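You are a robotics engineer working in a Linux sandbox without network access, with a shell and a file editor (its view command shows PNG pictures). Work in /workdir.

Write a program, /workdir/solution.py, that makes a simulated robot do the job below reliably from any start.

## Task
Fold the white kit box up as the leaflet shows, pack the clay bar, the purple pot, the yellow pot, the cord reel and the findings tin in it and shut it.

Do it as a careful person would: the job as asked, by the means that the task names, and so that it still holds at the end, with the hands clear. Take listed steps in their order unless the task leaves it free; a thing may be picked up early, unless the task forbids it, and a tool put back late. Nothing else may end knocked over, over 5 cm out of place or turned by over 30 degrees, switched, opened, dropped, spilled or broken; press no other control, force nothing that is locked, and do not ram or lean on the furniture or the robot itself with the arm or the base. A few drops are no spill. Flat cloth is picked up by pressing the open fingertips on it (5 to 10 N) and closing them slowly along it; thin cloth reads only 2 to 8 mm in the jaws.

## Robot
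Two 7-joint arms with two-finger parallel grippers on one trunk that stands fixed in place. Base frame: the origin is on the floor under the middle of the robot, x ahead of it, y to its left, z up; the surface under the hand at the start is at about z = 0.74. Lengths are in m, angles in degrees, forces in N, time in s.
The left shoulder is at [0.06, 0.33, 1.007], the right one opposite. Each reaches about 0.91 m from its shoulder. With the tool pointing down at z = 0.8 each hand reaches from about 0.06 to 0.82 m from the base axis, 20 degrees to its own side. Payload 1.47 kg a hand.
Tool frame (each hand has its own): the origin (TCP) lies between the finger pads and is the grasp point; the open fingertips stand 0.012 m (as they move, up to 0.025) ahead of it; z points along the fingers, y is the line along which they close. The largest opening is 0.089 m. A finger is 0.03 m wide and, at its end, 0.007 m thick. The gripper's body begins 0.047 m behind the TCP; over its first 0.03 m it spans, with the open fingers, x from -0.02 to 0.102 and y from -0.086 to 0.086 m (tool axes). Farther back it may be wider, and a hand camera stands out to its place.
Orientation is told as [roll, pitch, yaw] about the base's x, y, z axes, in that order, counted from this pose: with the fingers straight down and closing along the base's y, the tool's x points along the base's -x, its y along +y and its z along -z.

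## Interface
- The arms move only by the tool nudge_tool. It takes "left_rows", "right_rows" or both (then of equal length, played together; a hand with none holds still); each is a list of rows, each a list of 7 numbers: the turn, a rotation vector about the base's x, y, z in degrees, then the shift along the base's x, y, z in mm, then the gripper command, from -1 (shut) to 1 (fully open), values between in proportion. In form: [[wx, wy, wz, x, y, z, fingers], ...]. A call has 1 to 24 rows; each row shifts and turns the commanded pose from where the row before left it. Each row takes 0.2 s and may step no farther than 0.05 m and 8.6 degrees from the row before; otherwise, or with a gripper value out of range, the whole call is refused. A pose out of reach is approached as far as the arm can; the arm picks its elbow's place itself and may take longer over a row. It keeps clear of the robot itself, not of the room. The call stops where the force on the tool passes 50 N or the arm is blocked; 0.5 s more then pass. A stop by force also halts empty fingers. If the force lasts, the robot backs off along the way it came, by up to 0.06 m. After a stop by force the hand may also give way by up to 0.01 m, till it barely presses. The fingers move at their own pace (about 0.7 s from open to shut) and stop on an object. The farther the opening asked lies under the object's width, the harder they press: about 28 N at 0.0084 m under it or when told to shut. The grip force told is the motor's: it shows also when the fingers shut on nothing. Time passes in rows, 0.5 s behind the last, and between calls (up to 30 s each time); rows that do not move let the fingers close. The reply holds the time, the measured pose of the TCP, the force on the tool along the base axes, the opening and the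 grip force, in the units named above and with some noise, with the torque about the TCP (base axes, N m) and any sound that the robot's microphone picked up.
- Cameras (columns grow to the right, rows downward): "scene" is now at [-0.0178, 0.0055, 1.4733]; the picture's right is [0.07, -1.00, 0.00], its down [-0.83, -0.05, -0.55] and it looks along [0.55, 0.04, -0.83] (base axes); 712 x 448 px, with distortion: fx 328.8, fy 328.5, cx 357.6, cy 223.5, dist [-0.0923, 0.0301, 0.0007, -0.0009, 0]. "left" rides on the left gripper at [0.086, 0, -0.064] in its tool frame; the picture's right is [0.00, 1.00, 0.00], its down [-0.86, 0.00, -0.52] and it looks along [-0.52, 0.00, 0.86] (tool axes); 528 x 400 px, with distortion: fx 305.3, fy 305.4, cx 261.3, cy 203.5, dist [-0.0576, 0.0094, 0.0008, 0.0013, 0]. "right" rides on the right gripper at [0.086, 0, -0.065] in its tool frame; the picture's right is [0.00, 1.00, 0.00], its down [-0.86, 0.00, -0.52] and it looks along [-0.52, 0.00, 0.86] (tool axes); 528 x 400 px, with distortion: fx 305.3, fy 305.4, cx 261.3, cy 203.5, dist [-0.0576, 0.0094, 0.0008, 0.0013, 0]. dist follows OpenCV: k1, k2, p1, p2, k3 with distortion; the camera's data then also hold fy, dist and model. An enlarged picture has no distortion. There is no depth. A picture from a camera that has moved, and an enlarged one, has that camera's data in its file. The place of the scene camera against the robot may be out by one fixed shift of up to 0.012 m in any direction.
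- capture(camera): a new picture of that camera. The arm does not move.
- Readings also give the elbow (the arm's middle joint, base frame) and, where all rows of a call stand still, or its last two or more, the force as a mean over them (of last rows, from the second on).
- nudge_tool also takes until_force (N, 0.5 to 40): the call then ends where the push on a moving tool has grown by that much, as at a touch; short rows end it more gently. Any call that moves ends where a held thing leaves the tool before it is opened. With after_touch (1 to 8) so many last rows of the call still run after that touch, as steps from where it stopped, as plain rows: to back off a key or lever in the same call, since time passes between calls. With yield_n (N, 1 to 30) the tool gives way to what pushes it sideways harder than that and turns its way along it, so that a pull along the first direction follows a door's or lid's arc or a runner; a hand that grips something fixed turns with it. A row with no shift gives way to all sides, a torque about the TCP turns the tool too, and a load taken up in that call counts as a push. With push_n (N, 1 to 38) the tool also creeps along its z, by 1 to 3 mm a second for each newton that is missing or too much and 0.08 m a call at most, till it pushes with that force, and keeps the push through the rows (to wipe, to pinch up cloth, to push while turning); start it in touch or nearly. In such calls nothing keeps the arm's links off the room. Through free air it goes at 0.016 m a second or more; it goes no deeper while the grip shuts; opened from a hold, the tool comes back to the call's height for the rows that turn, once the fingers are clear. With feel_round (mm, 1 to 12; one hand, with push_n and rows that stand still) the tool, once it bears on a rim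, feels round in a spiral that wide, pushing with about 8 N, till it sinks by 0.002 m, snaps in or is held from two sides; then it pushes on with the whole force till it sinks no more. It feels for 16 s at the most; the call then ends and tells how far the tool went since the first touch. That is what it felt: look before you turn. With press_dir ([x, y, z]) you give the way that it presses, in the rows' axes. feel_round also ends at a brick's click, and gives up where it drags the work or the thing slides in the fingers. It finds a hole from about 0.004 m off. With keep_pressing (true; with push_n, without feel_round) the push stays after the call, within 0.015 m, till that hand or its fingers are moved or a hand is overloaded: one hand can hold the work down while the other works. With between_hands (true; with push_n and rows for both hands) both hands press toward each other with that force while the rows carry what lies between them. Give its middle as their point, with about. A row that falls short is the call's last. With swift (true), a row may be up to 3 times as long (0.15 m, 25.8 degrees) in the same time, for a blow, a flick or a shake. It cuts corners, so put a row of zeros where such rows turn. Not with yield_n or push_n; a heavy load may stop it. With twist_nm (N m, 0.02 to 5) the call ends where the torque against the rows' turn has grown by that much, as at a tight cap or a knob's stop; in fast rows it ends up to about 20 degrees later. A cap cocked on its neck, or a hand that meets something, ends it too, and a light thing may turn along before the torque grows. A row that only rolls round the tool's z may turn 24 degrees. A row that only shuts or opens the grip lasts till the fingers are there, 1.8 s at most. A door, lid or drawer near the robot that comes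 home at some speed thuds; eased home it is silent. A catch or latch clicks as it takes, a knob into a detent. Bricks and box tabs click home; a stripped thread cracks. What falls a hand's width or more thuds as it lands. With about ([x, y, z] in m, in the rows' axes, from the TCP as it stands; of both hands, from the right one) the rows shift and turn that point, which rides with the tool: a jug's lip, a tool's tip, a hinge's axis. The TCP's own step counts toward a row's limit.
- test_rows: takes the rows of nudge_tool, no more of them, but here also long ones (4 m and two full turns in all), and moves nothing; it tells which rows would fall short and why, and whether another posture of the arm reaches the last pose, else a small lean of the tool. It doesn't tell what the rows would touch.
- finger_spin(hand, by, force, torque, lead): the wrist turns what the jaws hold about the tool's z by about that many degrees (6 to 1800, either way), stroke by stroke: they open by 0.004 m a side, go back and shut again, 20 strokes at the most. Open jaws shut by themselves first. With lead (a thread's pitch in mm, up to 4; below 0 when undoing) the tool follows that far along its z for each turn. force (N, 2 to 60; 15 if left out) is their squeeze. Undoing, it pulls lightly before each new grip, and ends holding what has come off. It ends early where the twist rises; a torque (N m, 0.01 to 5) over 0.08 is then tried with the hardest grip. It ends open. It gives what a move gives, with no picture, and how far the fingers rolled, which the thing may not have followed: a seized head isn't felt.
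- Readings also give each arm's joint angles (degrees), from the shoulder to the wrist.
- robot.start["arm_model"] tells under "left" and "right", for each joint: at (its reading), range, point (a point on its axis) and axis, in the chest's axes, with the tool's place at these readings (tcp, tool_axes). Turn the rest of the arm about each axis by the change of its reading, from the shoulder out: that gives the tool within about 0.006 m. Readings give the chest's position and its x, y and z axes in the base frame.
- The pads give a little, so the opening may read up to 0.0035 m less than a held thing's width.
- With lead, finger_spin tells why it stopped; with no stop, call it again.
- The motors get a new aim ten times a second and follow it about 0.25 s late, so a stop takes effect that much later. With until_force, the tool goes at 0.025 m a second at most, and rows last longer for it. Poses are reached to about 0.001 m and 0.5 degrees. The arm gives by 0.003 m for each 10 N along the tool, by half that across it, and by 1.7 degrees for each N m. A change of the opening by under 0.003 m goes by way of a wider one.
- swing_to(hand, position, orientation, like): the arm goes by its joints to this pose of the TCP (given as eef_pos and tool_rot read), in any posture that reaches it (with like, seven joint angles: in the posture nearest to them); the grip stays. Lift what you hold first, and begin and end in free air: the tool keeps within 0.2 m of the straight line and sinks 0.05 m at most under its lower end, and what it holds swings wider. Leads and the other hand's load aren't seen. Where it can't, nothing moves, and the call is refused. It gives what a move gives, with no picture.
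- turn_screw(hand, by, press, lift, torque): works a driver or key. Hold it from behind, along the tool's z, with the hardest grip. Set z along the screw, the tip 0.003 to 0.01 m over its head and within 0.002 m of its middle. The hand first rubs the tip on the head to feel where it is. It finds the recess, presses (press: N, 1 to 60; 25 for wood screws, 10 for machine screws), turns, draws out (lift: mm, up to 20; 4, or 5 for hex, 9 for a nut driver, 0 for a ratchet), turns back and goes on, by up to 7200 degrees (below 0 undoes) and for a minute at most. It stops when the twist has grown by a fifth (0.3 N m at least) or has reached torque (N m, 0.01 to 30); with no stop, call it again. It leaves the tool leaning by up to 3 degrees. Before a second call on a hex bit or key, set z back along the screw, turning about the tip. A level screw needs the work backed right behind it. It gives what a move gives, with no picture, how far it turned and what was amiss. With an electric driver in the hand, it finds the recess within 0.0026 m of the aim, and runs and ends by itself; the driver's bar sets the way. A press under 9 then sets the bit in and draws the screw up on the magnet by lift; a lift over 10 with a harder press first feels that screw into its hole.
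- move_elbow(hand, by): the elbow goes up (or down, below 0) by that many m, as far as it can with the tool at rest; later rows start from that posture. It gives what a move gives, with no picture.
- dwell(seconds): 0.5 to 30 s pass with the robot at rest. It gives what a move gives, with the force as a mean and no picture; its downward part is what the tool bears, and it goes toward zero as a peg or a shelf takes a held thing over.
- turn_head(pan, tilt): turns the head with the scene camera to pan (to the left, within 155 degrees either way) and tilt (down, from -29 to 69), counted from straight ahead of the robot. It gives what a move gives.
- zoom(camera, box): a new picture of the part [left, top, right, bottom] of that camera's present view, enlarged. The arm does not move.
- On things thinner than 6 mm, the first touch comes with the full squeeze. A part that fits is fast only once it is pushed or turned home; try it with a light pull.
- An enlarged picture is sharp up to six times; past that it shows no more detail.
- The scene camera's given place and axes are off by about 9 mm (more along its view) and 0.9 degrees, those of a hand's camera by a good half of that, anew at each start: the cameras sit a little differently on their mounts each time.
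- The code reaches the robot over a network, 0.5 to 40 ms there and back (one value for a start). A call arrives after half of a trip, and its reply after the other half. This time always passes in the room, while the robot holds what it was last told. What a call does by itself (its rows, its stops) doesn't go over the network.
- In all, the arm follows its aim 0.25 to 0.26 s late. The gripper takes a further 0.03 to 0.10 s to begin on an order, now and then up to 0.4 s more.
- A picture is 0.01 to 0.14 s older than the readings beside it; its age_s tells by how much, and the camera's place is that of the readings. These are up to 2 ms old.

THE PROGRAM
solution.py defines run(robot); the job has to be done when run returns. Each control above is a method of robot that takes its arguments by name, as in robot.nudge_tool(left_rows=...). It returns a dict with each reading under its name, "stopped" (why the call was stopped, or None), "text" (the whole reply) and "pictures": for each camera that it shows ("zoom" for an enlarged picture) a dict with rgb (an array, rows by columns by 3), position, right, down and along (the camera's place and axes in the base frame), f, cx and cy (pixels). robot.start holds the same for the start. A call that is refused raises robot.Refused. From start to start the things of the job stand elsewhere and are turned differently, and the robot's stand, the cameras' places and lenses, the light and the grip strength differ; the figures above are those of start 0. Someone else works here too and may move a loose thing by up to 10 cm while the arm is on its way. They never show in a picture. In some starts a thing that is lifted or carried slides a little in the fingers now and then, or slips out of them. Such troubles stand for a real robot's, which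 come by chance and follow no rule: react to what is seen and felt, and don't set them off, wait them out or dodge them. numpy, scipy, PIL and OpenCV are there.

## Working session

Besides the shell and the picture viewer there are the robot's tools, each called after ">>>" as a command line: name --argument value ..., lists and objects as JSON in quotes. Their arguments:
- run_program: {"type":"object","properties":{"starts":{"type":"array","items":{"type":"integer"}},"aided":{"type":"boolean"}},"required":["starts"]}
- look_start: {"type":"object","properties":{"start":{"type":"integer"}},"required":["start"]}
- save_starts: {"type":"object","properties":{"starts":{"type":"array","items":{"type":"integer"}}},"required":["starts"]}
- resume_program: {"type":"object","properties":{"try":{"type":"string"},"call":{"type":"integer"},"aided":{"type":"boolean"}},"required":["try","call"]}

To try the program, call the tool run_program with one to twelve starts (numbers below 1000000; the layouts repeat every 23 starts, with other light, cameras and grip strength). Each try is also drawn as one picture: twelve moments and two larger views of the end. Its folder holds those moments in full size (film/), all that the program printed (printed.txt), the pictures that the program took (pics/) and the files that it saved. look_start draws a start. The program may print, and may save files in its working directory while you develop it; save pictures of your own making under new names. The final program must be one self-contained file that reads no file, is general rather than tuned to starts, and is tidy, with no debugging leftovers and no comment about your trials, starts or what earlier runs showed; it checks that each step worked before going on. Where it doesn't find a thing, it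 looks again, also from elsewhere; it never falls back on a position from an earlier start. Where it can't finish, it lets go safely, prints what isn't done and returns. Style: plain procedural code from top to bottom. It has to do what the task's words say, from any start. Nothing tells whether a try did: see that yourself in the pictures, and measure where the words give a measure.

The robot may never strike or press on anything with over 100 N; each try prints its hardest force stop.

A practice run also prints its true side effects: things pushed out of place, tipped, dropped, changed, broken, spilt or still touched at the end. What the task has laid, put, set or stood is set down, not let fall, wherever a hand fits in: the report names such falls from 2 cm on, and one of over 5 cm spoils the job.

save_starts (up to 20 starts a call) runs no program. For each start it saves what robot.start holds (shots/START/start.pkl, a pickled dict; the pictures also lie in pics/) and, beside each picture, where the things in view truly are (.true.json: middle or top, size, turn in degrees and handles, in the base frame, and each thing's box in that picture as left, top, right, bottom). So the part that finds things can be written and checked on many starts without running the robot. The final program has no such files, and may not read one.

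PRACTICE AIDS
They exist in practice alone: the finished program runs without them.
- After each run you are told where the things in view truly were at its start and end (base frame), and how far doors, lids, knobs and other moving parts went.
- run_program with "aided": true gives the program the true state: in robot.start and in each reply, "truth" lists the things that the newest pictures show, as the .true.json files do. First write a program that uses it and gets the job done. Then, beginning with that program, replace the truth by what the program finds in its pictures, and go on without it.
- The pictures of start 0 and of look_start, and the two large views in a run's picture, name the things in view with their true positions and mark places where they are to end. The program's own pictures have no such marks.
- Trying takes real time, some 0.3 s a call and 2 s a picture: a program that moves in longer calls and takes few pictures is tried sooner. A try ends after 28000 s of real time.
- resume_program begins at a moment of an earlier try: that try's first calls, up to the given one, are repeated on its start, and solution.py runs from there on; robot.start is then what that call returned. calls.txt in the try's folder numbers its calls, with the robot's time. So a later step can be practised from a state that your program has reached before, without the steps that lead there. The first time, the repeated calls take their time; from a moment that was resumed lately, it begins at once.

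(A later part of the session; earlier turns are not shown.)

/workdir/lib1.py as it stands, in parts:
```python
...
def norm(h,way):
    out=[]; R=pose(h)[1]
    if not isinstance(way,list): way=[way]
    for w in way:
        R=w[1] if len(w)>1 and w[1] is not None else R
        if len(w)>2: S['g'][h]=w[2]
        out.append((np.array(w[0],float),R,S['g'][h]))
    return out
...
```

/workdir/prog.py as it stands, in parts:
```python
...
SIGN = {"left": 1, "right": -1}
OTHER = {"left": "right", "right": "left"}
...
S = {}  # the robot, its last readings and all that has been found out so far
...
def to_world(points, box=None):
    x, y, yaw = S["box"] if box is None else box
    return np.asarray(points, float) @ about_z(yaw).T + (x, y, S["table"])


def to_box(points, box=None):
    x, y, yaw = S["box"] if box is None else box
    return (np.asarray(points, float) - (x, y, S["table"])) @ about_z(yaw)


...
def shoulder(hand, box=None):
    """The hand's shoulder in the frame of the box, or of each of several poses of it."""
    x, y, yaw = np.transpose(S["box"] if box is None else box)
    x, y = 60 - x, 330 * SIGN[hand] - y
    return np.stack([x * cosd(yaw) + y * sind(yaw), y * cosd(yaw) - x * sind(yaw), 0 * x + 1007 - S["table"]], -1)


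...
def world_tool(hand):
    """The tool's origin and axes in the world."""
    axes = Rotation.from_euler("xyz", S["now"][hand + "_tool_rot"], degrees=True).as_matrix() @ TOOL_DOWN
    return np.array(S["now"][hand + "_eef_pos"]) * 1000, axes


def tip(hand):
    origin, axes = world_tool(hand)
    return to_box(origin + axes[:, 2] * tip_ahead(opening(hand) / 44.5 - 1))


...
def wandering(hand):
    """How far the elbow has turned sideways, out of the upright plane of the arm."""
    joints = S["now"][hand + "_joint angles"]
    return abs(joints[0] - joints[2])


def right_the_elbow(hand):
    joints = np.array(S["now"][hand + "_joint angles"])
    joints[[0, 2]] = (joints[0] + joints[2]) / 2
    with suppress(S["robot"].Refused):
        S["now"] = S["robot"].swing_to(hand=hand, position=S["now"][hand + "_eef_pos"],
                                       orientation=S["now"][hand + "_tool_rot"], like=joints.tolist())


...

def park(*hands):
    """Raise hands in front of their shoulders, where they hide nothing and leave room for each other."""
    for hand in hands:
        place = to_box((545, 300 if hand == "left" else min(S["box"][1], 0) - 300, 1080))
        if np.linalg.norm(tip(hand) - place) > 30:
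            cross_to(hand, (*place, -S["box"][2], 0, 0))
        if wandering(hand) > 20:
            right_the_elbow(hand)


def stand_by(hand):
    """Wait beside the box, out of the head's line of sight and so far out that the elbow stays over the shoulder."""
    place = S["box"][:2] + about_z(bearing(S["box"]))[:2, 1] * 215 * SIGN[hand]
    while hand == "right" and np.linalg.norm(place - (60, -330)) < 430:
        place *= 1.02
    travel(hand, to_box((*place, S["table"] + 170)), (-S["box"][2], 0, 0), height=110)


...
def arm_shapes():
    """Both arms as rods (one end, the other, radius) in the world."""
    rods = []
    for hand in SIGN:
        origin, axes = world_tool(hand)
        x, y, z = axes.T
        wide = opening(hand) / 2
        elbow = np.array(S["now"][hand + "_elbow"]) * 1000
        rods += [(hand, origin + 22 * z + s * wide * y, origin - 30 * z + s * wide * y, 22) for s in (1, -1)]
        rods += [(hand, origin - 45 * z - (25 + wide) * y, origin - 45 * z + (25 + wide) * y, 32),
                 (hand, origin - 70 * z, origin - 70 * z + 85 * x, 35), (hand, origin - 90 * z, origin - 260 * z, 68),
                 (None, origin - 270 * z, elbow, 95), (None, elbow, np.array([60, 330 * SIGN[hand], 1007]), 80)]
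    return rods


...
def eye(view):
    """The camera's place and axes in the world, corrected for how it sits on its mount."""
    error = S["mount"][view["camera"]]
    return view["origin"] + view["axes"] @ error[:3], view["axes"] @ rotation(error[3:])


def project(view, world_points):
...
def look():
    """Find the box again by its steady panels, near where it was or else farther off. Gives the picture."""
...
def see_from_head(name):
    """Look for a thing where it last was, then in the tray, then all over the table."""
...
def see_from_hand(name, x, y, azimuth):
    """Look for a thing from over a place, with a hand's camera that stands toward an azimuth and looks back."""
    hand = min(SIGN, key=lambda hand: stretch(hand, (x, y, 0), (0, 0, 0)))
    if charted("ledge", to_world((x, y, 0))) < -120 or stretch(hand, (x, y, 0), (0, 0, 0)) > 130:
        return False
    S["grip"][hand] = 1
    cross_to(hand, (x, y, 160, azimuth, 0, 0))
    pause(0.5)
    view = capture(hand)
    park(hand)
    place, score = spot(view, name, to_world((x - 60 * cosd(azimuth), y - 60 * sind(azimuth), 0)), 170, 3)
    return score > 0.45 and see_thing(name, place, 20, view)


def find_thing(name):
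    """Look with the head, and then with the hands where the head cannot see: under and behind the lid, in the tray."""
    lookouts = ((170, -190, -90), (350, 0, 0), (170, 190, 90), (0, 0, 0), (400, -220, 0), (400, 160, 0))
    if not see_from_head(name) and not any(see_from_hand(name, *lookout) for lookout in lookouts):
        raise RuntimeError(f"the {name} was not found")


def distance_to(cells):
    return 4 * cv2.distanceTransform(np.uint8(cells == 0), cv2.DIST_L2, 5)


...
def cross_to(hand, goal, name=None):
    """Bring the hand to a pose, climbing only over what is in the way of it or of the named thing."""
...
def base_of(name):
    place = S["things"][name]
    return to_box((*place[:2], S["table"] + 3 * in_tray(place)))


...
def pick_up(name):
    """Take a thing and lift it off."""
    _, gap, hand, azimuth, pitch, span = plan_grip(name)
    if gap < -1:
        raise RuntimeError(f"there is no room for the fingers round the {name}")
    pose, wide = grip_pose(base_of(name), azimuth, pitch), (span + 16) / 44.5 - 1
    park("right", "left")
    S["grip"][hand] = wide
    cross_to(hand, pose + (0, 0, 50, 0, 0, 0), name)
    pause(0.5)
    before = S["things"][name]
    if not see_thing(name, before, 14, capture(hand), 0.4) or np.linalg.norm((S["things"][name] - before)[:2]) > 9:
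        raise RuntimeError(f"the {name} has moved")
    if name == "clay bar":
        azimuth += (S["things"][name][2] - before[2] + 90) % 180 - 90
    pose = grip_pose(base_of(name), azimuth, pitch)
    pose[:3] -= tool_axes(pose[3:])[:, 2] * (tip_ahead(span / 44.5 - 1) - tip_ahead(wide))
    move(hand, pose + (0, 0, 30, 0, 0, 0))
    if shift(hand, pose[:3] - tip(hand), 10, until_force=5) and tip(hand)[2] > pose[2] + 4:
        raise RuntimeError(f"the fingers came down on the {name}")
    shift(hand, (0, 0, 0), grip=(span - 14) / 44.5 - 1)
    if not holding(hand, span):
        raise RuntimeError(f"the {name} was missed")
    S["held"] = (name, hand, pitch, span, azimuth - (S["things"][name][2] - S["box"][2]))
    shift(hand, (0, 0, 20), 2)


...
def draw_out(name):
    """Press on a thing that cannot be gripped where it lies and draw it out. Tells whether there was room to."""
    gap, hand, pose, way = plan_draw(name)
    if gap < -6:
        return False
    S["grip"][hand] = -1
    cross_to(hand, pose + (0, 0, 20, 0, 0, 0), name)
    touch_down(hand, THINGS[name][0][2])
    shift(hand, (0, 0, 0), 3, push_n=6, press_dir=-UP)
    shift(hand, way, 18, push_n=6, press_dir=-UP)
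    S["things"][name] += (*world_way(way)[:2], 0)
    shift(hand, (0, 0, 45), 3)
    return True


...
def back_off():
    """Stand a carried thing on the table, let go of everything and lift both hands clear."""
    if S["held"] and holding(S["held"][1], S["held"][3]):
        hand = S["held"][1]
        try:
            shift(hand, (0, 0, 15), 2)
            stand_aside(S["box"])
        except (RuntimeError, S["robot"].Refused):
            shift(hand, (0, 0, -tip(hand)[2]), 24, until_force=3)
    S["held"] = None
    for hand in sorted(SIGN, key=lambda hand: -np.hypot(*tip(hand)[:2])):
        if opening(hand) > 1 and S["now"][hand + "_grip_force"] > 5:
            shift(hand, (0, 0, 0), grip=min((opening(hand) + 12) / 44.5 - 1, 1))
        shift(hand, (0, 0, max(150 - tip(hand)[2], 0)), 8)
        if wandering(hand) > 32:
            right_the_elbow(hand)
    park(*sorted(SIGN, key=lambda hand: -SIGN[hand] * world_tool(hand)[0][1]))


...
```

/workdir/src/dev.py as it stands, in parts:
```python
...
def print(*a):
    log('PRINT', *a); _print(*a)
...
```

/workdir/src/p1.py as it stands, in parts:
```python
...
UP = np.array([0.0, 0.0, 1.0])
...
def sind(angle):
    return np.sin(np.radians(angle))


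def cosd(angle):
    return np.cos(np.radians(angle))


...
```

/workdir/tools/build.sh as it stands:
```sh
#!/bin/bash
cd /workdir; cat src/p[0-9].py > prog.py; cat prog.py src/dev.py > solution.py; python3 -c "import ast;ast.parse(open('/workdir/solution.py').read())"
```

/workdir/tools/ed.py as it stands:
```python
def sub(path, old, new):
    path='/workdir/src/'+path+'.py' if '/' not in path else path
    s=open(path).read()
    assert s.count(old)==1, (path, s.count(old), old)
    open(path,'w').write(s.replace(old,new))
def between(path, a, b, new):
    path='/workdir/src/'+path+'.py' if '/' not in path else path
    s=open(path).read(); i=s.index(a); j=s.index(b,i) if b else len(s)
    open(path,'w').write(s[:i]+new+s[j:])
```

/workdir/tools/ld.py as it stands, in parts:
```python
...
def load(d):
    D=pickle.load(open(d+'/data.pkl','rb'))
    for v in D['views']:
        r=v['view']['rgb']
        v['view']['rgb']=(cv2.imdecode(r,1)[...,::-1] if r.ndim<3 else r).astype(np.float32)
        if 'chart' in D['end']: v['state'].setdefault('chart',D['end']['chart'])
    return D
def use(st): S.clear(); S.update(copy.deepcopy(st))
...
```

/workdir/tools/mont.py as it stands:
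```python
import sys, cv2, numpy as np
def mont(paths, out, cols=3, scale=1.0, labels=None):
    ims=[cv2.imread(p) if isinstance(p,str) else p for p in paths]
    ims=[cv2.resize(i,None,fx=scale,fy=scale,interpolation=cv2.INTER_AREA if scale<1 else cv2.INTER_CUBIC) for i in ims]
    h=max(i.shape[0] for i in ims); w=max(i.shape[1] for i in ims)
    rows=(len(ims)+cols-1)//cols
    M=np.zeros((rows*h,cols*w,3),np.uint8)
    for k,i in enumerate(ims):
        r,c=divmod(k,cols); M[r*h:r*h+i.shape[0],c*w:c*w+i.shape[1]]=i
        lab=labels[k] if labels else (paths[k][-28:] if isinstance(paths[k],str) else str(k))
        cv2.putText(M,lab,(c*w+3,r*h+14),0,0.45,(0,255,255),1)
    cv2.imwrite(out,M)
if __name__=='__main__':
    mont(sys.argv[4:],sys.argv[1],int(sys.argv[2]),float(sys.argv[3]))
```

View /workdir/view/a.png

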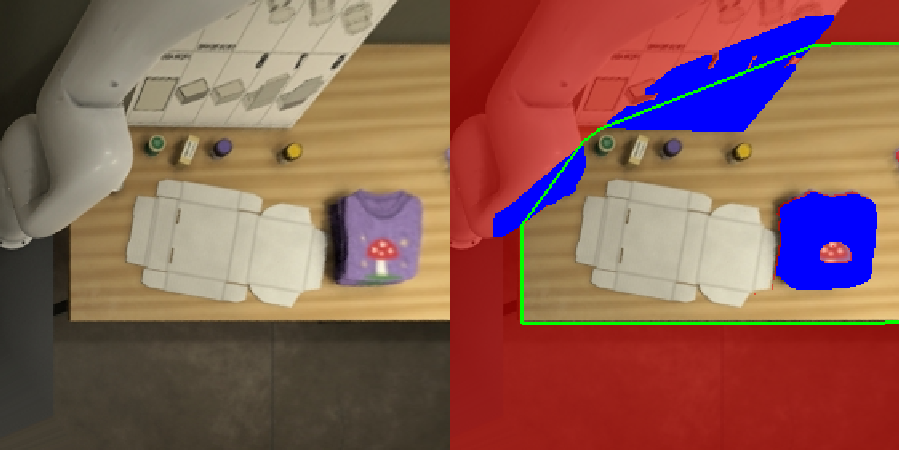

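```bash
cd /workdir && cat > tools/t_b.py <<'EOF'
exec(open('/workdir/tools/ld.py').read())
ims=[]
for r,lim in (('082_start45',52),('081_start43',52)):
    D=load('runs/'+r)
    vs=[v for v in D['views'] if v['n']<=lim and v['view']['camera']=='scene' and abs(v['view']['focus'][0])<400]; v=vs[-1]; use(v['state'])
    im=v['view']['rgb'].astype(np.uint8)[...,::-1].copy(); o=eye(v['view'])[0]
    for a,b,rad in v['view']['arms']:
        if rad>=68:
          for t in np.linspace(0,1,4):
            c=a+(b-a)*t; d=(c-o)/np.linalg.norm(c-o); u=np.cross(d,UP); u/=np.linalg.norm(u); w=np.cross(d,u)
            rr=rad/np.sqrt(max(1-rad**2/np.sum((c-o)**2),.1))
            pts=project(v['view'],np.array([c+rr*(u*cosd(k)+w*sind(k)) for k in range(0,360,15)]))
            cv2.polylines(im,[np.int32(pts)],True,(0,0,255) if rad==80 else (0,255,0),1)
    print(v['view']['arms'][-1],o)
    ims.append(im)
cv2.imwrite('view/a.png',np.concatenate(ims,1))
EOF
python3 tools/t_b.py
```

```text
(array([ 185.8, -377.7, 1272.1]), array([  60, -330, 1007]), 80) [ -29.4  -42.1 1486.6]
(array([ 118.4, -325. , 1297.2]), array([  60, -330, 1007]), 80) [ -15.     4.  1465.6]
```

View /workdir/view/a.png

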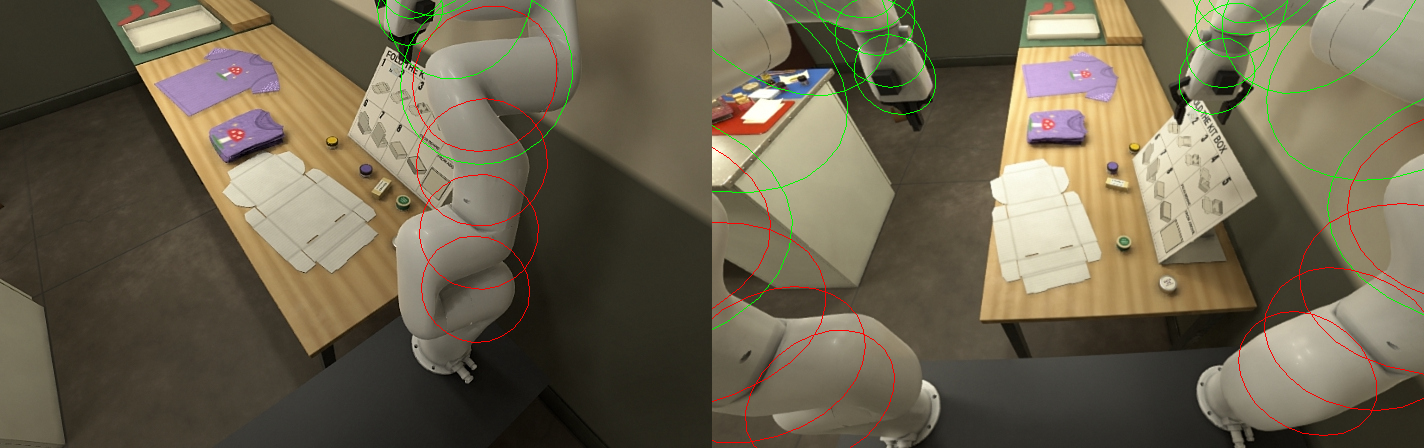

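```bash
cd /workdir && python3 - <<'EOF'
exec(open('tools/ed.py').read())
sub('p1','def park(*hands):','def park(*hands, aside=0):')
sub('p1','place = to_box((545, 300 if hand == "left" else min(S["box"][1], 0) - 300, 1080))','place = to_box((545, 300 * SIGN[hand] + aside, 1080))')
sub('p1','''def stand_by(hand):''','''def make_way(hand):
    """Park the other hand. If the box lies to the right, the right hand goes out as far for the left one."""
    park(OTHER[hand], aside=min(S["box"][1], 0) if hand == "left" else 0)


def stand_by(hand):''')
sub('p2','''    for hand in SIGN:
        for ahead, aside, swing in''','''    for hand in SIGN:
        if hand == "left":
            make_way(hand)
        for ahead, aside, swing in''')
sub('p2','''        elbow = np.array(S["now"][hand + "_elbow"]) * 1000
''','''        elbow, root = np.array(S["now"][hand + "_elbow"]) * 1000, to_world(shoulder(hand))
''')
sub('p2','''(None, elbow, np.array([60, 330 * SIGN[hand], 1007]), 80)]''','''(None, elbow, root, 80), (None, root, root + 90 * UP, 125)]''')
sub('p2','''        if hand == "left":
            make_way(hand)
''','''        make_way(hand)
''')
sub('p3','''    S["grip"][hand] = 1
''','''    make_way(hand)
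    S["grip"][hand] = 1
''')
between('p3','def find_thing','def distance_to','''def find_thing(name):
    """Look with the head, and then with the hands: where it last was, under and behind the lid, in the tray."""
    lookouts = [(170, -190, -90), (350, 0, 0), (170, 190, 90), (0, 0, 0), (400, -220, 0), (400, 160, 0), (-60, -190, 0)]
    if name in S["things"]:
        lookouts.insert(0, (*base_of(name)[:2] + (40, 0), 0))
    if not see_from_head(name) and not any(see_from_hand(name, *lookout) for lookout in lookouts):
        raise RuntimeError(f"the {name} was not found")


''')
sub('p7','''    park("right", "left")
    S["grip"][hand] = wide''','''    make_way(hand)
    S["grip"][hand] = wide''')
sub('p7','''    S["grip"][hand] = -1
''','''    make_way(hand)
    S["grip"][hand] = -1
''')
sub('p7','''    park("right", "left")
    view = look()''','''    park_both()
    view = look()''')
sub('p9','''    park(*sorted(SIGN, key=lambda hand: -SIGN[hand] * world_tool(hand)[0][1]))''','''    park_both()''')
between('p1','def park(*hands','def make_way','''def park(hand, aside=0):
    """Raise a hand in front of its shoulder, where it hides nothing and leaves room for the other one."""
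    place = to_box((545, 300 * SIGN[hand] + aside, 1080))
    if np.linalg.norm(tip(hand) - place) > 30:
        cross_to(hand, (*place, -S["box"][2], 0, 0))
    if wandering(hand) > 20:
        right_the_elbow(hand)


def park_both():
    for hand in sorted(SIGN, key=lambda hand: SIGN[hand] * world_tool(hand)[0][1]):
        park(hand)


''')
EOF
tools/build.sh; grep -n "park(" prog.py; awk 'length>120' prog.py; sed -n 1,14p runs/082_start45/log.txt | cut -c1-150; grep -n -B8 -A3 -m1 'leant' runs/082_start45/log.txt | cut -c1-150
```

```text
219:def park(hand, aside=0):
230:        park(hand)
235:    park(OTHER[hand], aside=min(S["box"][1], 0) if hand == "left" else 0)
625:    park("right")
640:        park(hand)
751:    park(hand)
1378:    park(hand)
>> raise_arms at call 0
1 [2] attempt/raise_arms/move: L[523.6 -20.2 369.2] f[0.5 0.4 -0.2] off[534 -288 10 0] 
2 [7] attempt/raise_arms/move: R[402.6 -369.6 327.9] f[0.6 -1. 0.8] 
3 [12] attempt/raise_arms/move: R[429. -289.8 370.8] f[0.3 0.6 -0.6] 
4 [15] attempt/attempt/raise_arms: L[430.1 300.2 355.5] f[0.5 0.3 -0.1] 
5 [19] attempt/attempt/raise_arms: R[430. -299.8 356.2] f[0.1 0.7 0. ] 
>> find_box at call 5
6 [21] attempt/attempt/find_box: 
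 search_box 0.66 [550. -295. 8.]
8 [24] attempt/attempt/find_box: off[-15 9 2 0] 
9 [27] park/cross_to/move: R[-46.8 -296.5 339.9] f[0.5 -1.2 0. ] ELBOW-385 J[-19.3, 16.6, -12.0] 
12 [31] find_box/travel/move: L[-55.4 43.9 212. ] f[-0.2 -0.7 0.1] w89 
13 [32] attempt/find_box/pause: 
15 [35] find_box/travel/move: L[71.6 -56. 210.1] f[0.2 0.2 0.3] w89 
134-108 [202] lift_edge/travel/move: (l[5 7 25]) R[-44.8 -147.9 7.7] f[-0.3 0.3 -1.3] off[1 -1 1 0] 
135-109 [204] <genexpr>/lift_edge/shift: (l[4 7 25]) R[-44.1 -147.9 0.5] f[-1. 0.1 -0.1] STOP touch
136-110 [205] <genexpr>/lift_edge/shift: (l[4 7 24]) R[-44.3 -148.5 0.5] f[-0.6 0.3 2.6] 
137-111 [207] <genexpr>/lift_edge/shift: (l[6 7 24]) R[-44.8 -143.2 2.8] f[0.2 -13.8 -0.2] RS3 
138-112 [208] <genexpr>/lift_edge/shift: (l[5 8 24]) R[-45.1 -143.2 4.6] f[0.1 -13.2 -1. ] 
139-113 [209] start_crease/<genexpr>/lift_edge: (l[5 8 25]) R[-45.3 -135. 27.4] f[0. -11.6 3.4] RS33 
140-114 [210] start_crease/<genexpr>/lift_edge: (l[4 7 25]) R[-45.5 -116.1 44.2] f[-1.5 -7.2 8. ] RS63 
141-115 [212] <genexpr>/lift_edge/move: (l[5 7 24]) R[-44. -148.8 53. ] f[-0.3 0.3 -0.1] RS29 
142:116 [216] fold_side/push_over/move: (l[2 5 26]) R[-45.2 -83.6 26.2] f[0.4 -1.9 1.7] RS122 ELBOW-366 J[-23.2, 20.0, 26.4] | the right wrist leant o
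143-117 [225] fold_side/push_over/pause: L[-45.4 54.2 3.1] f[2.4 4.2 26.3] R[-45.3 -83.5 26.1] f[-0.1 -2.8 1.7] | the right wrist leant on something, 
144-118 [227] fold_side/push_over/move: (l[4 6 24]) R[-45.4 -133.2 75.9] f[0.7 0.6 0.6] RS72 ELBOW-371 J[-24.2, 21.5, 26.5] | the right wrist leant on
145-119 [228] fold_side/let_go/shift: L[-41.8 57.8 59.7] f[0.7 0.1 0.1] 
```

>>> run_program --starts '[73,68,34,44,31]' --aided true

```text
start 73: the program ran to its end; ended at 950 s after 435 calls; force stops 0; side effects: none; picture: runs/084_start73/film.png
truly, at the start (base frame, m): white kit box middle [0.555, 0.126, 0.741], turned -45.0 degrees; clay bar middle [0.833, 0.087, 0.751], turned -25.0 degrees; white kit box inside top [0.557, 0.127, 0.743], turned -45.0 degrees; purple pot middle [0.915, 0.189, 0.752], turned -100.0 degrees; yellow pot middle [0.677, -0.09, 0.752], turned 167.0 degrees; cord reel middle [0.598, -0.106, 0.752], turned -123.0 degrees; findings tin middle [0.625, -0.238, 0.75], turned 172.0 degrees; white kit box inner wall middle [0.444, 0.016, 0.741], turned to 0.0 degrees (shut 90.0, open 0.0); white kit box right front ear middle [0.562, -0.027, 0.741], turned to -0.0 degrees (shut 90.0, open 0.0); white kit box wall top middle [0.463, 0.035, 0.741], turned to -0.0 degrees (shut 90.0, open 0.0); white kit box left side middle [0.475, 0.207, 0.741], turned to 0.0 degrees (shut 90.0, open 0.0); white kit box left front ear middle [0.403, 0.135, 0.741], turned to -0.0 degrees (shut 90.0, open 0.0); white kit box front wall middle [0.483, 0.055, 0.741], turned to -0.0 degrees (shut 90.0, open 0.0); white kit box left back ear middle [0.547, 0.277, 0.741], turned to 0.0 degrees (shut 90.0, open 0.0); white kit box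 right side middle [0.635, 0.045, 0.741], turned to 0.0 degrees (shut 90.0, open 0.0); white kit box back wall middle [0.627, 0.197, 0.741], turned to -0.0 degrees (shut 90.0, open 0.0)
truly, at the end (base frame, m): white kit box middle [0.406, 0.052, 0.741], turned -79.0 degrees; purple pot middle [0.415, 0.092, 0.755], turned -105.0 degrees; white kit box left side middle [0.39, 0.139, 0.766], turned to 89.7 degrees (shut 90.0, open 0.0); white kit box left lid wing middle [0.395, 0.135, 0.768], turned to 93.6 degrees (shut 90.0, open 0.0); white kit box right side middle [0.423, -0.036, 0.766], turned to 89.7 degrees (shut 90.0, open 0.0); white kit box right lid wing middle [0.426, -0.03, 0.768], turned to 91.5 degrees (shut 90.0, open 0.0); white kit box left back ear middle [0.467, 0.126, 0.766], turned to 89.4 degrees (shut 90.0, open 0.0); white kit box right back ear middle [0.49, 0.005, 0.766], turned to 89.4 degrees (shut 90.0, open 0.0); white kit box left front ear middle [0.323, 0.097, 0.766], turned to 89.6 degrees (shut 90.0, open 0.0); white kit box right front ear middle [0.345, -0.021, 0.766], turned to 89.6 degrees (shut 90.0, open 0.0); white kit box lid middle [0.413, 0.053, 0.787], turned to 95.0 degrees (shut 90.0, open 0.0); white kit box wall top middle [0.334, 0.038, 0.791], turned to 86.7 degrees (shut 90.0, open 0.0); white kit box back wall middle [0.482, 0.066, 0.766], turned to 87.6 degrees (shut 90.0, open 0.0); white kit box inner wall middle [0.338, 0.039, 0.767], turned to 92.5 degrees (shut 90.0, open 0.0); white kit box lid flap middle [0.342, 0.04, 0.764], turned to 84.7 degrees (shut 90.0, open 0.0); white kit box front wall middle [0.331, 0.038, 0.766], turned to 89.4 degrees (shut 90.0, open 0.0)
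truly, parts that move: white kit box inner wall turns from 90 (shut) to 0 (open) degrees: 0 at the start, 0 to 110.7 on the way, 92.5 at the end; white kit box right front ear turns from 90 (shut) to 0 (open) degrees: -0 at the start, -0 to 161.8 on the way, 89.6 at the end; white kit box wall top turns from 90 (shut) to 0 (open) degrees: -0 at the start, -0 to 89.1 on the way, 86.7 at the end; white kit box left side turns from 90 (shut) to 0 (open) degrees: 0 at the start, 0 to 127.7 on the way, 89.7 at the end; white kit box left front ear turns from 90 (shut) to 0 (open) degrees: -0 at the start, -0 to 165.7 on the way, 89.6 at the end; white kit box front wall turns from 90 (shut) to 0 (open) degrees: -0 at the start, -0.1 to 90.6 on the way, 89.4 at the end; white kit box left back ear turns from 90 (shut) to 0 (open) degrees: 0 at the start, 0 to 164 on the way, 89.4 at the end; white kit box right side turns from 90 (shut) to 0 (open) degrees: 0 at the start, 0 to 127.1 on the way, 89.7 at the end
The box is folded, packed and shut.

start 68: the program ran to its end; ended at 1056 s after 457 calls; force stops 3, the hardest at 53 N; side effects: none; picture: runs/084_start68/film.png
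truly, at the start (base frame, m): white kit box middle [0.534, -0.288, 0.741], turned -80.0 degrees; clay bar middle [0.487, -0.502, 0.751], turned 112.0 degrees; white kit box inside top [0.535, -0.288, 0.743], turned -80.0 degrees; purple pot middle [0.569, -0.508, 0.752], turned -101.0 degrees; yellow pot middle [0.737, -0.496, 0.752], turned -105.0 degrees; cord reel middle [0.408, -0.516, 0.752], turned -180.0 degrees; findings tin middle [0.308, -0.424, 0.75], turned 94.0 degrees; white kit box left side middle [0.514, -0.176, 0.741], turned to 0.0 degrees (shut 90.0, open 0.0); white kit box left front ear middle [0.413, -0.193, 0.741], turned to -0.0 degrees (shut 90.0, open 0.0); white kit box left back ear middle [0.614, -0.159, 0.741], turned to 0.0 degrees (shut 90.0, open 0.0); white kit box inner wall middle [0.379, -0.314, 0.741], turned to 0.0 degrees (shut 90.0, open 0.0); white kit box wall top middle [0.406, -0.31, 0.741], turned to -0.0 degrees (shut 90.0, open 0.0); white kit box right front ear middle [0.452, -0.417, 0.741], turned to -0.0 degrees (shut 90.0, open 0.0); white kit box front wall middle [0.434, -0.305, 0.741], turned to -0.0 degrees (shut 90.0, open 0.0); white kit box left lid wing middle [0.714, -0.152, 0.741], turned to 0.0 degrees (shut 90.0, open 0.0); white kit box back wall middle [0.633, -0.271, 0.741], turned to -0.0 degrees (shut 90.0, open 0.0)
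truly, at the end (base frame, m): white kit box middle [0.426, -0.238, 0.741], turned -71.0 degrees; findings tin middle [0.403, -0.283, 0.753], turned -159.0 degrees; leaflet middle [0.542, -0.665, 0.873], turned -179.0 degrees; white kit box right side middle [0.455, -0.322, 0.766], turned to 89.7 degrees (shut 90.0, open 0.0); white kit box right lid wing middle [0.458, -0.316, 0.768], turned to 90.8 degrees (shut 90.0, open 0.0); white kit box wall top middle [0.357, -0.262, 0.791], turned to 86.4 degrees (shut 90.0, open 0.0); white kit box front wall middle [0.353, -0.263, 0.766], turned to 89.4 degrees (shut 90.0, open 0.0); white kit box inner wall middle [0.36, -0.26, 0.767], turned to 92.7 degrees (shut 90.0, open 0.0); white kit box lid flap middle [0.364, -0.259, 0.764], turned to 84.7 degrees (shut 90.0, open 0.0); white kit box lid middle [0.433, -0.236, 0.787], turned to 95.0 degrees (shut 90.0, open 0.0); white kit box back wall middle [0.5, -0.213, 0.766], turned to 87.6 degrees (shut 90.0, open 0.0); white kit box left front ear middle [0.337, -0.205, 0.766], turned to 89.6 degrees (shut 90.0, open 0.0); white kit box left lid wing middle [0.404, -0.158, 0.768], turned to 93.9 degrees (shut 90.0, open 0.0)
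truly, parts that move: white kit box left side turns from 90 (shut) to 0 (open) degrees: 0 at the start, 0 to 126 on the way, 89.7 at the end; white kit box left front ear turns from 90 (shut) to 0 (open) degrees: -0 at the start, -0 to 163.4 on the way, 89.6 at the end; white kit box left back ear turns from 90 (shut) to 0 (open) degrees: 0 at the start, 0 to 166 on the way, 89.5 at the end; white kit box inner wall turns from 90 (shut) to 0 (open) degrees: 0 at the start, 0 to 115.5 on the way, 92.7 at the end; white kit box wall top turns from 90 (shut) to 0 (open) degrees: -0 at the start, -0 to 88.3 on the way, 86.4 at the end; white kit box right front ear turns from 90 (shut) to 0 (open) degrees: -0 at the start, -0 to 161.3 on the way, 89.6 at the end; white kit box front wall turns from 90 (shut) to 0 (open) degrees: -0 at the start, -0 to 90.8 on the way, 89.4 at the end; white kit box left lid wing turns from 90 (shut) to 0 (open) degrees: 0 at the start, -0.8 to 163.3 on the way, 93.9 at the end
Trouble in lock_front: the front did not roll over the ears
Trouble in lock_front: stopped in row 7 (right hand): the force on the tool passed its limit at 53 N (the readings are from after the stop); the commanded pose is now the measured one
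Trouble in shut_lid: a place was out of reach
Trouble in shut_lid: stopped in row 8 (left hand): the force on the tool passed its limit at 51 N (the readings are from after the stop) (hand on the other arm); the commanded pose is now the measured one
The box is folded, packed and shut.

start 34: the program ran to its end; ended at 1021 s after 464 calls; force stops 0; side effects: none; picture: runs/084_start34/film.png
truly, at the start (base frame, m): white kit box middle [0.558, 0.17, 0.741], turned -23.0 degrees; clay bar middle [0.846, 0.096, 0.751], turned -78.0 degrees; white kit box inside top [0.559, 0.172, 0.743], turned -23.0 degrees; purple pot middle [0.856, 0.212, 0.752], turned -67.0 degrees; yellow pot middle [0.747, 0.061, 0.752], turned 87.0 degrees; cord reel middle [0.615, -0.064, 0.752], turned 33.0 degrees; findings tin middle [0.544, -0.109, 0.75], turned 135.0 degrees; white kit box left side middle [0.453, 0.215, 0.741], turned to 0.0 degrees (shut 90.0, open 0.0); white kit box left back ear middle [0.493, 0.307, 0.741], turned to 0.0 degrees (shut 90.0, open 0.0); white kit box back wall middle [0.598, 0.263, 0.741], turned to -0.0 degrees (shut 90.0, open 0.0); white kit box left front ear middle [0.413, 0.12, 0.741], turned to -0.0 degrees (shut 90.0, open 0.0); white kit box front wall middle [0.518, 0.077, 0.741], turned to -0.0 degrees (shut 90.0, open 0.0); white kit box left lid wing middle [0.542, 0.395, 0.741], turned to 0.0 degrees (shut 90.0, open 0.0); white kit box lid middle [0.635, 0.352, 0.741], turned to -0.0 degrees (shut 90.0, open 0.0); white kit box wall top middle [0.507, 0.051, 0.741], turned to -0.0 degrees (shut 90.0, open 0.0); white kit box right side middle [0.663, 0.126, 0.741], turned to 0.0 degrees (shut 90.0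, open 0.0)
truly, at the end (base frame, m): white kit box middle [0.41, 0.055, 0.741], turned -89.0 degrees; white kit box inside top [0.411, 0.055, 0.743], turned -89.0 degrees; purple pot middle [0.423, 0.09, 0.755], turned -56.0 degrees; white kit box left side middle [0.409, 0.144, 0.766], turned to 89.7 degrees (shut 90.0, open 0.0); white kit box left lid wing middle [0.414, 0.138, 0.768], turned to 96.1 degrees (shut 90.0, open 0.0); white kit box right side middle [0.411, -0.034, 0.766], turned to 89.7 degrees (shut 90.0, open 0.0); white kit box right lid wing middle [0.415, -0.029, 0.768], turned to 90.8 degrees (shut 90.0, open 0.0); white kit box left front ear middle [0.336, 0.114, 0.766], turned to 89.6 degrees (shut 90.0, open 0.0); white kit box right back ear middle [0.484, -0.006, 0.766], turned to 89.5 degrees (shut 90.0, open 0.0); white kit box left back ear middle [0.483, 0.117, 0.766], turned to 89.5 degrees (shut 90.0, open 0.0); white kit box wall top middle [0.336, 0.054, 0.791], turned to 86.7 degrees (shut 90.0, open 0.0); white kit box lid middle [0.417, 0.055, 0.787], turned to 95.0 degrees (shut 90.0, open 0.0); white kit box right front ear middle [0.337, -0.005, 0.766], turned to 89.6 degrees (shut 90.0, open 0.0); white kit box inner wall middle [0.34, 0.055, 0.767], turned to 92.5 degrees (shut 90.0, open 0.0); white kit box lid flap middle [0.345, 0.055, 0.764], turned to 84.7 degrees (shut 90.0, open 0.0); white kit box front wall middle [0.333, 0.054, 0.766], turned to 89.4 degrees (shut 90.0, open 0.0)
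truly, parts that move: white kit box left side turns from 90 (shut) to 0 (open) degrees: 0 at the start, 0 to 124.8 on the way, 89.7 at the end; white kit box left back ear turns from 90 (shut) to 0 (open) degrees: 0 at the start, 0 to 164.4 on the way, 89.5 at the end; white kit box back wall turns from 90 (shut) to 0 (open) degrees: -0 at the start, -0.1 to 90.5 on the way, 87.6 at the end; white kit box left front ear turns from 90 (shut) to 0 (open) degrees: -0 at the start, -0 to 160.2 on the way, 89.6 at the end; white kit box front wall turns from 90 (shut) to 0 (open) degrees: -0 at the start, -0 to 90.6 on the way, 89.4 at the end; white kit box left lid wing turns from 90 (shut) to 0 (open) degrees: 0 at the start, 0 to 166.9 on the way, 96.1 at the end; white kit box lid turns from 90 (shut) to 0 (open) degrees: -0 at the start, -12.1 to 95.1 on the way, 95 at the end; white kit box wall top turns from 90 (shut) to 0 (open) degrees: -0 at the start, -0 to 89.3 on the way, 86.7 at the end
Trouble in pack: the yellow pot has moved
The box is folded, packed and shut.

start 44: the program ran to its end; ended at 1023 s after 474 calls; force stops 0; side effects: none; picture: runs/084_start44/film.png
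truly, at the start (base frame, m): white kit box middle [0.556, -0.033, 0.741], turned -31.0 degrees; clay bar middle [0.773, -0.007, 0.751], turned -75.0 degrees; white kit box inside top [0.556, -0.031, 0.743], turned -31.0 degrees; purple pot middle [0.862, 0.228, 0.752], turned 116.0 degrees; yellow pot middle [0.859, 0.064, 0.752], turned 29.0 degrees; cord reel middle [0.692, -0.277, 0.752], turned 69.0 degrees; findings tin middle [0.707, -0.125, 0.75], turned 145.0 degrees; white kit box left back ear middle [0.51, 0.112, 0.741], turned to 0.0 degrees (shut 90.0, open 0.0); white kit box inner wall middle [0.475, -0.167, 0.741], turned to -0.0 degrees (shut 90.0, open 0.0); white kit box wall top middle [0.489, -0.143, 0.741], turned to -0.0 degrees (shut 90.0, open 0.0); white kit box front wall middle [0.503, -0.12, 0.741], turned to -0.0 degrees (shut 90.0, open 0.0); white kit box left side middle [0.458, 0.026, 0.741], turned to 0.0 degrees (shut 90.0, open 0.0); white kit box left lid wing middle [0.57, 0.192, 0.741], turned to 0.0 degrees (shut 90.0, open 0.0); white kit box left front ear middle [0.406, -0.062, 0.741], turned to -0.0 degrees (shut 90.0, open 0.0); white kit box right front ear middle [0.6, -0.179, 0.741], turned to -0.0 degrees (shut 90.0, open 0.0); white kit box back wall middle [0.608, 0.054, 0.741], turned to -0.0 degrees (shut 90.0, open 0.0)
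truly, at the end (base frame, m): white kit box middle [0.451, 0.03, 0.741], turned -99.0 degrees; white kit box inside top [0.453, 0.03, 0.743], turned -99.0 degrees; yellow pot middle [0.461, -0.008, 0.755], turned 50.0 degrees; white kit box left side middle [0.465, 0.118, 0.766], turned to 89.7 degrees (shut 90.0, open 0.0); white kit box left lid wing middle [0.469, 0.111, 0.768], turned to 94.4 degrees (shut 90.0, open 0.0); white kit box right side middle [0.437, -0.058, 0.766], turned to 89.7 degrees (shut 90.0, open 0.0); white kit box right lid wing middle [0.442, -0.054, 0.768], turned to 91.6 degrees (shut 90.0, open 0.0); white kit box right back ear middle [0.514, -0.042, 0.766], turned to 89.9 degrees (shut 90.0, open 0.0); white kit box left back ear middle [0.533, 0.079, 0.766], turned to 89.5 degrees (shut 90.0, open 0.0); white kit box wall top middle [0.378, 0.041, 0.791], turned to 86.9 degrees (shut 90.0, open 0.0); white kit box right front ear middle [0.369, -0.018, 0.766], turned to 89.6 degrees (shut 90.0, open 0.0); white kit box lid middle [0.458, 0.029, 0.787], turned to 95.0 degrees (shut 90.0, open 0.0); white kit box inner wall middle [0.382, 0.041, 0.767], turned to 92.3 degrees (shut 90.0, open 0.0); white kit box front wall middle [0.375, 0.042, 0.766], turned to 89.4 degrees (shut 90.0, open 0.0); white kit box lid flap middle [0.386, 0.04, 0.764], turned to 84.7 degrees (shut 90.0, open 0.0); white kit box back wall middle [0.528, 0.018, 0.766], turned to 87.6 degrees (shut 90.0, open 0.0)
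truly, parts that move: white kit box left back ear turns from 90 (shut) to 0 (open) degrees: 0 at the start, 0 to 164.9 on the way, 89.5 at the end; white kit box inner wall turns from 90 (shut) to 0 (open) degrees: -0 at the start, -0 to 110.8 on the way, 92.3 at the end; white kit box wall top turns from 90 (shut) to 0 (open) degrees: -0 at the start, -0 to 89.1 on the way, 86.9 at the end; white kit box front wall turns from 90 (shut) to 0 (open) degrees: -0 at the start, -0 to 90.6 on the way, 89.4 at the end; white kit box left side turns from 90 (shut) to 0 (open) degrees: 0 at the start, 0 to 125.1 on the way, 89.7 at the end; white kit box left lid wing turns from 90 (shut) to 0 (open) degrees: 0 at the start, 0 to 163.3 on the way, 94.4 at the end; white kit box left front ear turns from 90 (shut) to 0 (open) degrees: -0 at the start, -0 to 164.9 on the way, 89.6 at the end; white kit box right front ear turns from 90 (shut) to 0 (open) degrees: -0 at the start, -0 to 163 on the way, 89.6 at the end
The box is folded, packed and shut.

start 31: the program ran to its end; ended at 964 s after 463 calls; force stops 0; side effects: none; picture: runs/084_start31/film.png
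truly, at the start (base frame, m): white kit box middle [0.484, 0.058, 0.741], turned -89.0 degrees; clay bar middle [0.76, -0.179, 0.751], turned -42.0 degrees; white kit box inside top [0.486, 0.058, 0.743], turned -89.0 degrees; purple pot middle [0.897, -0.194, 0.752], turned 153.0 degrees; yellow pot middle [0.806, -0.083, 0.752], turned 65.0 degrees; cord reel middle [0.612, -0.116, 0.752], turned -59.0 degrees; findings tin middle [0.444, -0.199, 0.75], turned -49.0 degrees; white kit box left side middle [0.482, 0.172, 0.741], turned to 0.0 degrees (shut 90.0, open 0.0); white kit box left front ear middle [0.38, 0.17, 0.741], turned to -0.0 degrees (shut 90.0, open 0.0); white kit box front wall middle [0.383, 0.057, 0.741], turned to -0.0 degrees (shut 90.0, open 0.0); white kit box wall top middle [0.355, 0.057, 0.741], turned to -0.0 degrees (shut 90.0, open 0.0); white kit box inner wall middle [0.327, 0.056, 0.741], turned to 0.0 degrees (shut 90.0, open 0.0); white kit box left back ear middle [0.583, 0.173, 0.741], turned to 0.0 degrees (shut 90.0, open 0.0); white kit box back wall middle [0.585, 0.06, 0.741], turned to -0.0 degrees (shut 90.0, open 0.0); white kit box right side middle [0.485, -0.055, 0.741], turned to 0.0 degrees (shut 90.0, open 0.0); white kit box right front ear middle [0.383, -0.057, 0.741], turned to -0.0 degrees (shut 90.0, open 0.0)
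truly, at the end (base frame, m): white kit box middle [0.401, 0.053, 0.741], turned -84.0 degrees; white kit box left side middle [0.392, 0.142, 0.766], turned to 89.7 degrees (shut 90.0, open 0.0); white kit box left lid wing middle [0.397, 0.136, 0.769], turned to 94.4 degrees (shut 90.0, open 0.0); white kit box right side middle [0.41, -0.036, 0.766], turned to 89.7 degrees (shut 90.0, open 0.0); white kit box right lid wing middle [0.415, -0.03, 0.768], turned to 90.7 degrees (shut 90.0, open 0.0); white kit box left front ear middle [0.322, 0.105, 0.766], turned to 89.6 degrees (shut 90.0, open 0.0); white kit box right back ear middle [0.481, 0.0, 0.766], turned to 89.4 degrees (shut 90.0, open 0.0); white kit box left back ear middle [0.468, 0.122, 0.766], turned to 89.4 degrees (shut 90.0, open 0.0); leaflet middle [0.608, -0.355, 0.873], turned -179.0 degrees; white kit box lid middle [0.408, 0.054, 0.787], turned to 94.9 degrees (shut 90.0, open 0.0); white kit box right front ear middle [0.334, -0.014, 0.766], turned to 89.6 degrees (shut 90.0, open 0.0); white kit box wall top middle [0.328, 0.045, 0.791], turned to 87.0 degrees (shut 90.0, open 0.0); white kit box inner wall middle [0.332, 0.046, 0.767], turned to 92.2 degrees (shut 90.0, open 0.0); white kit box lid flap middle [0.336, 0.046, 0.764], turned to 84.8 degrees (shut 90.0, open 0.0); white kit box front wall middle [0.325, 0.045, 0.766], turned to 89.4 degrees (shut 90.0, open 0.0); white kit box back wall middle [0.478, 0.061, 0.766], turned to 87.6 degrees (shut 90.0, open 0.0)
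truly, parts that move: white kit box left side turns from 90 (shut) to 0 (open) degrees: 0 at the start, 0 to 127.2 on the way, 89.7 at the end; white kit box left front ear turns from 90 (shut) to 0 (open) degrees: -0 at the start, -0 to 166.9 on the way, 89.6 at the end; white kit box front wall turns from 90 (shut) to 0 (open) degrees: -0 at the start, -0.1 to 90.7 on the way, 89.4 at the end; white kit box wall top turns from 90 (shut) to 0 (open) degrees: -0 at the start, -0 to 89.4 on the way, 87 at the end; white kit box inner wall turns from 90 (shut) to 0 (open) degrees: 0 at the start, 0 to 110.5 on the way, 92.2 at the end; white kit box left back ear turns from 90 (shut) to 0 (open) degrees: 0 at the start, 0 to 163.8 on the way, 89.4 at the end; white kit box back wall turns from 90 (shut) to 0 (open) degrees: -0 at the start, -0.1 to 90.5 on the way, 87.6 at the end; white kit box right side turns from 90 (shut) to 0 (open) degrees: 0 at the start, 0 to 126.5 on the way, 89.7 at the end
Trouble in pack: the clay bar has moved
The box is folded, packed and shut.
```

```bash
cd /workdir; ls; ls runs | tail -20; wc -l src/*.py prog.py; cat tools/build.sh; cat tools/sm.sh; cat tools/lg.sh
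```

```text
lib0.py
lib1.py
lib2.py
lset.pkl
main.py
pics
prog.py
runs
shots
solution.py
src
src_bak_065
start0
steps1.py
steps2.py
tools
tset.pkl
view
078_start12
078_start17
078_start7
079_start12
079_start20
079_start7
080_start12
081_start27
081_start30
081_start43
082_start32
082_start41
082_start45
082_start50
083_start12
084_start31
084_start34
084_start44
084_start68
084_start73
   121 src/dev.py
   253 src/p1.py
   391 src/p2.py
   181 src/p3.py
   120 src/p4.py
   218 src/p5.py
    49 src/p6.py
   294 src/p7.py
    69 src/p8.py
    79 src/p9.py
  1654 prog.py
  3429 total
#!/bin/bash
cd /workdir; cat src/p[0-9].py > prog.py; cat prog.py src/dev.py > solution.py; python3 -c "import ast;ast.parse(open('/workdir/solution.py').read())"
#!/bin/bash
# summary of the last batch of runs
cd /workdir; n=$(ls runs | tail -1 | cut -d_ -f1); n=${2:-$n}
for d in runs/${n}_*; do echo == $d; grep -E "${1:-calibrate|PRINT|FINAL|measure_fold|Error|ELBOW|END|STOP stopped|leant|heard}" $d/log.txt | sed -e 's/| stops so far.*//' | cut -c1-${W:-170}; done
#!/bin/bash
cd /workdir; d=${2:-$(ls -d runs/* | tail -1)}; grep -v '^ *File\|\^\^\|^ *r = g(\|else: _run' $d/log.txt | sed -e 's/| stops so far.*//' -e 's/run\///g;s/dev_//' | cut -c1-${W:-190} | tail -${1:-60}
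```

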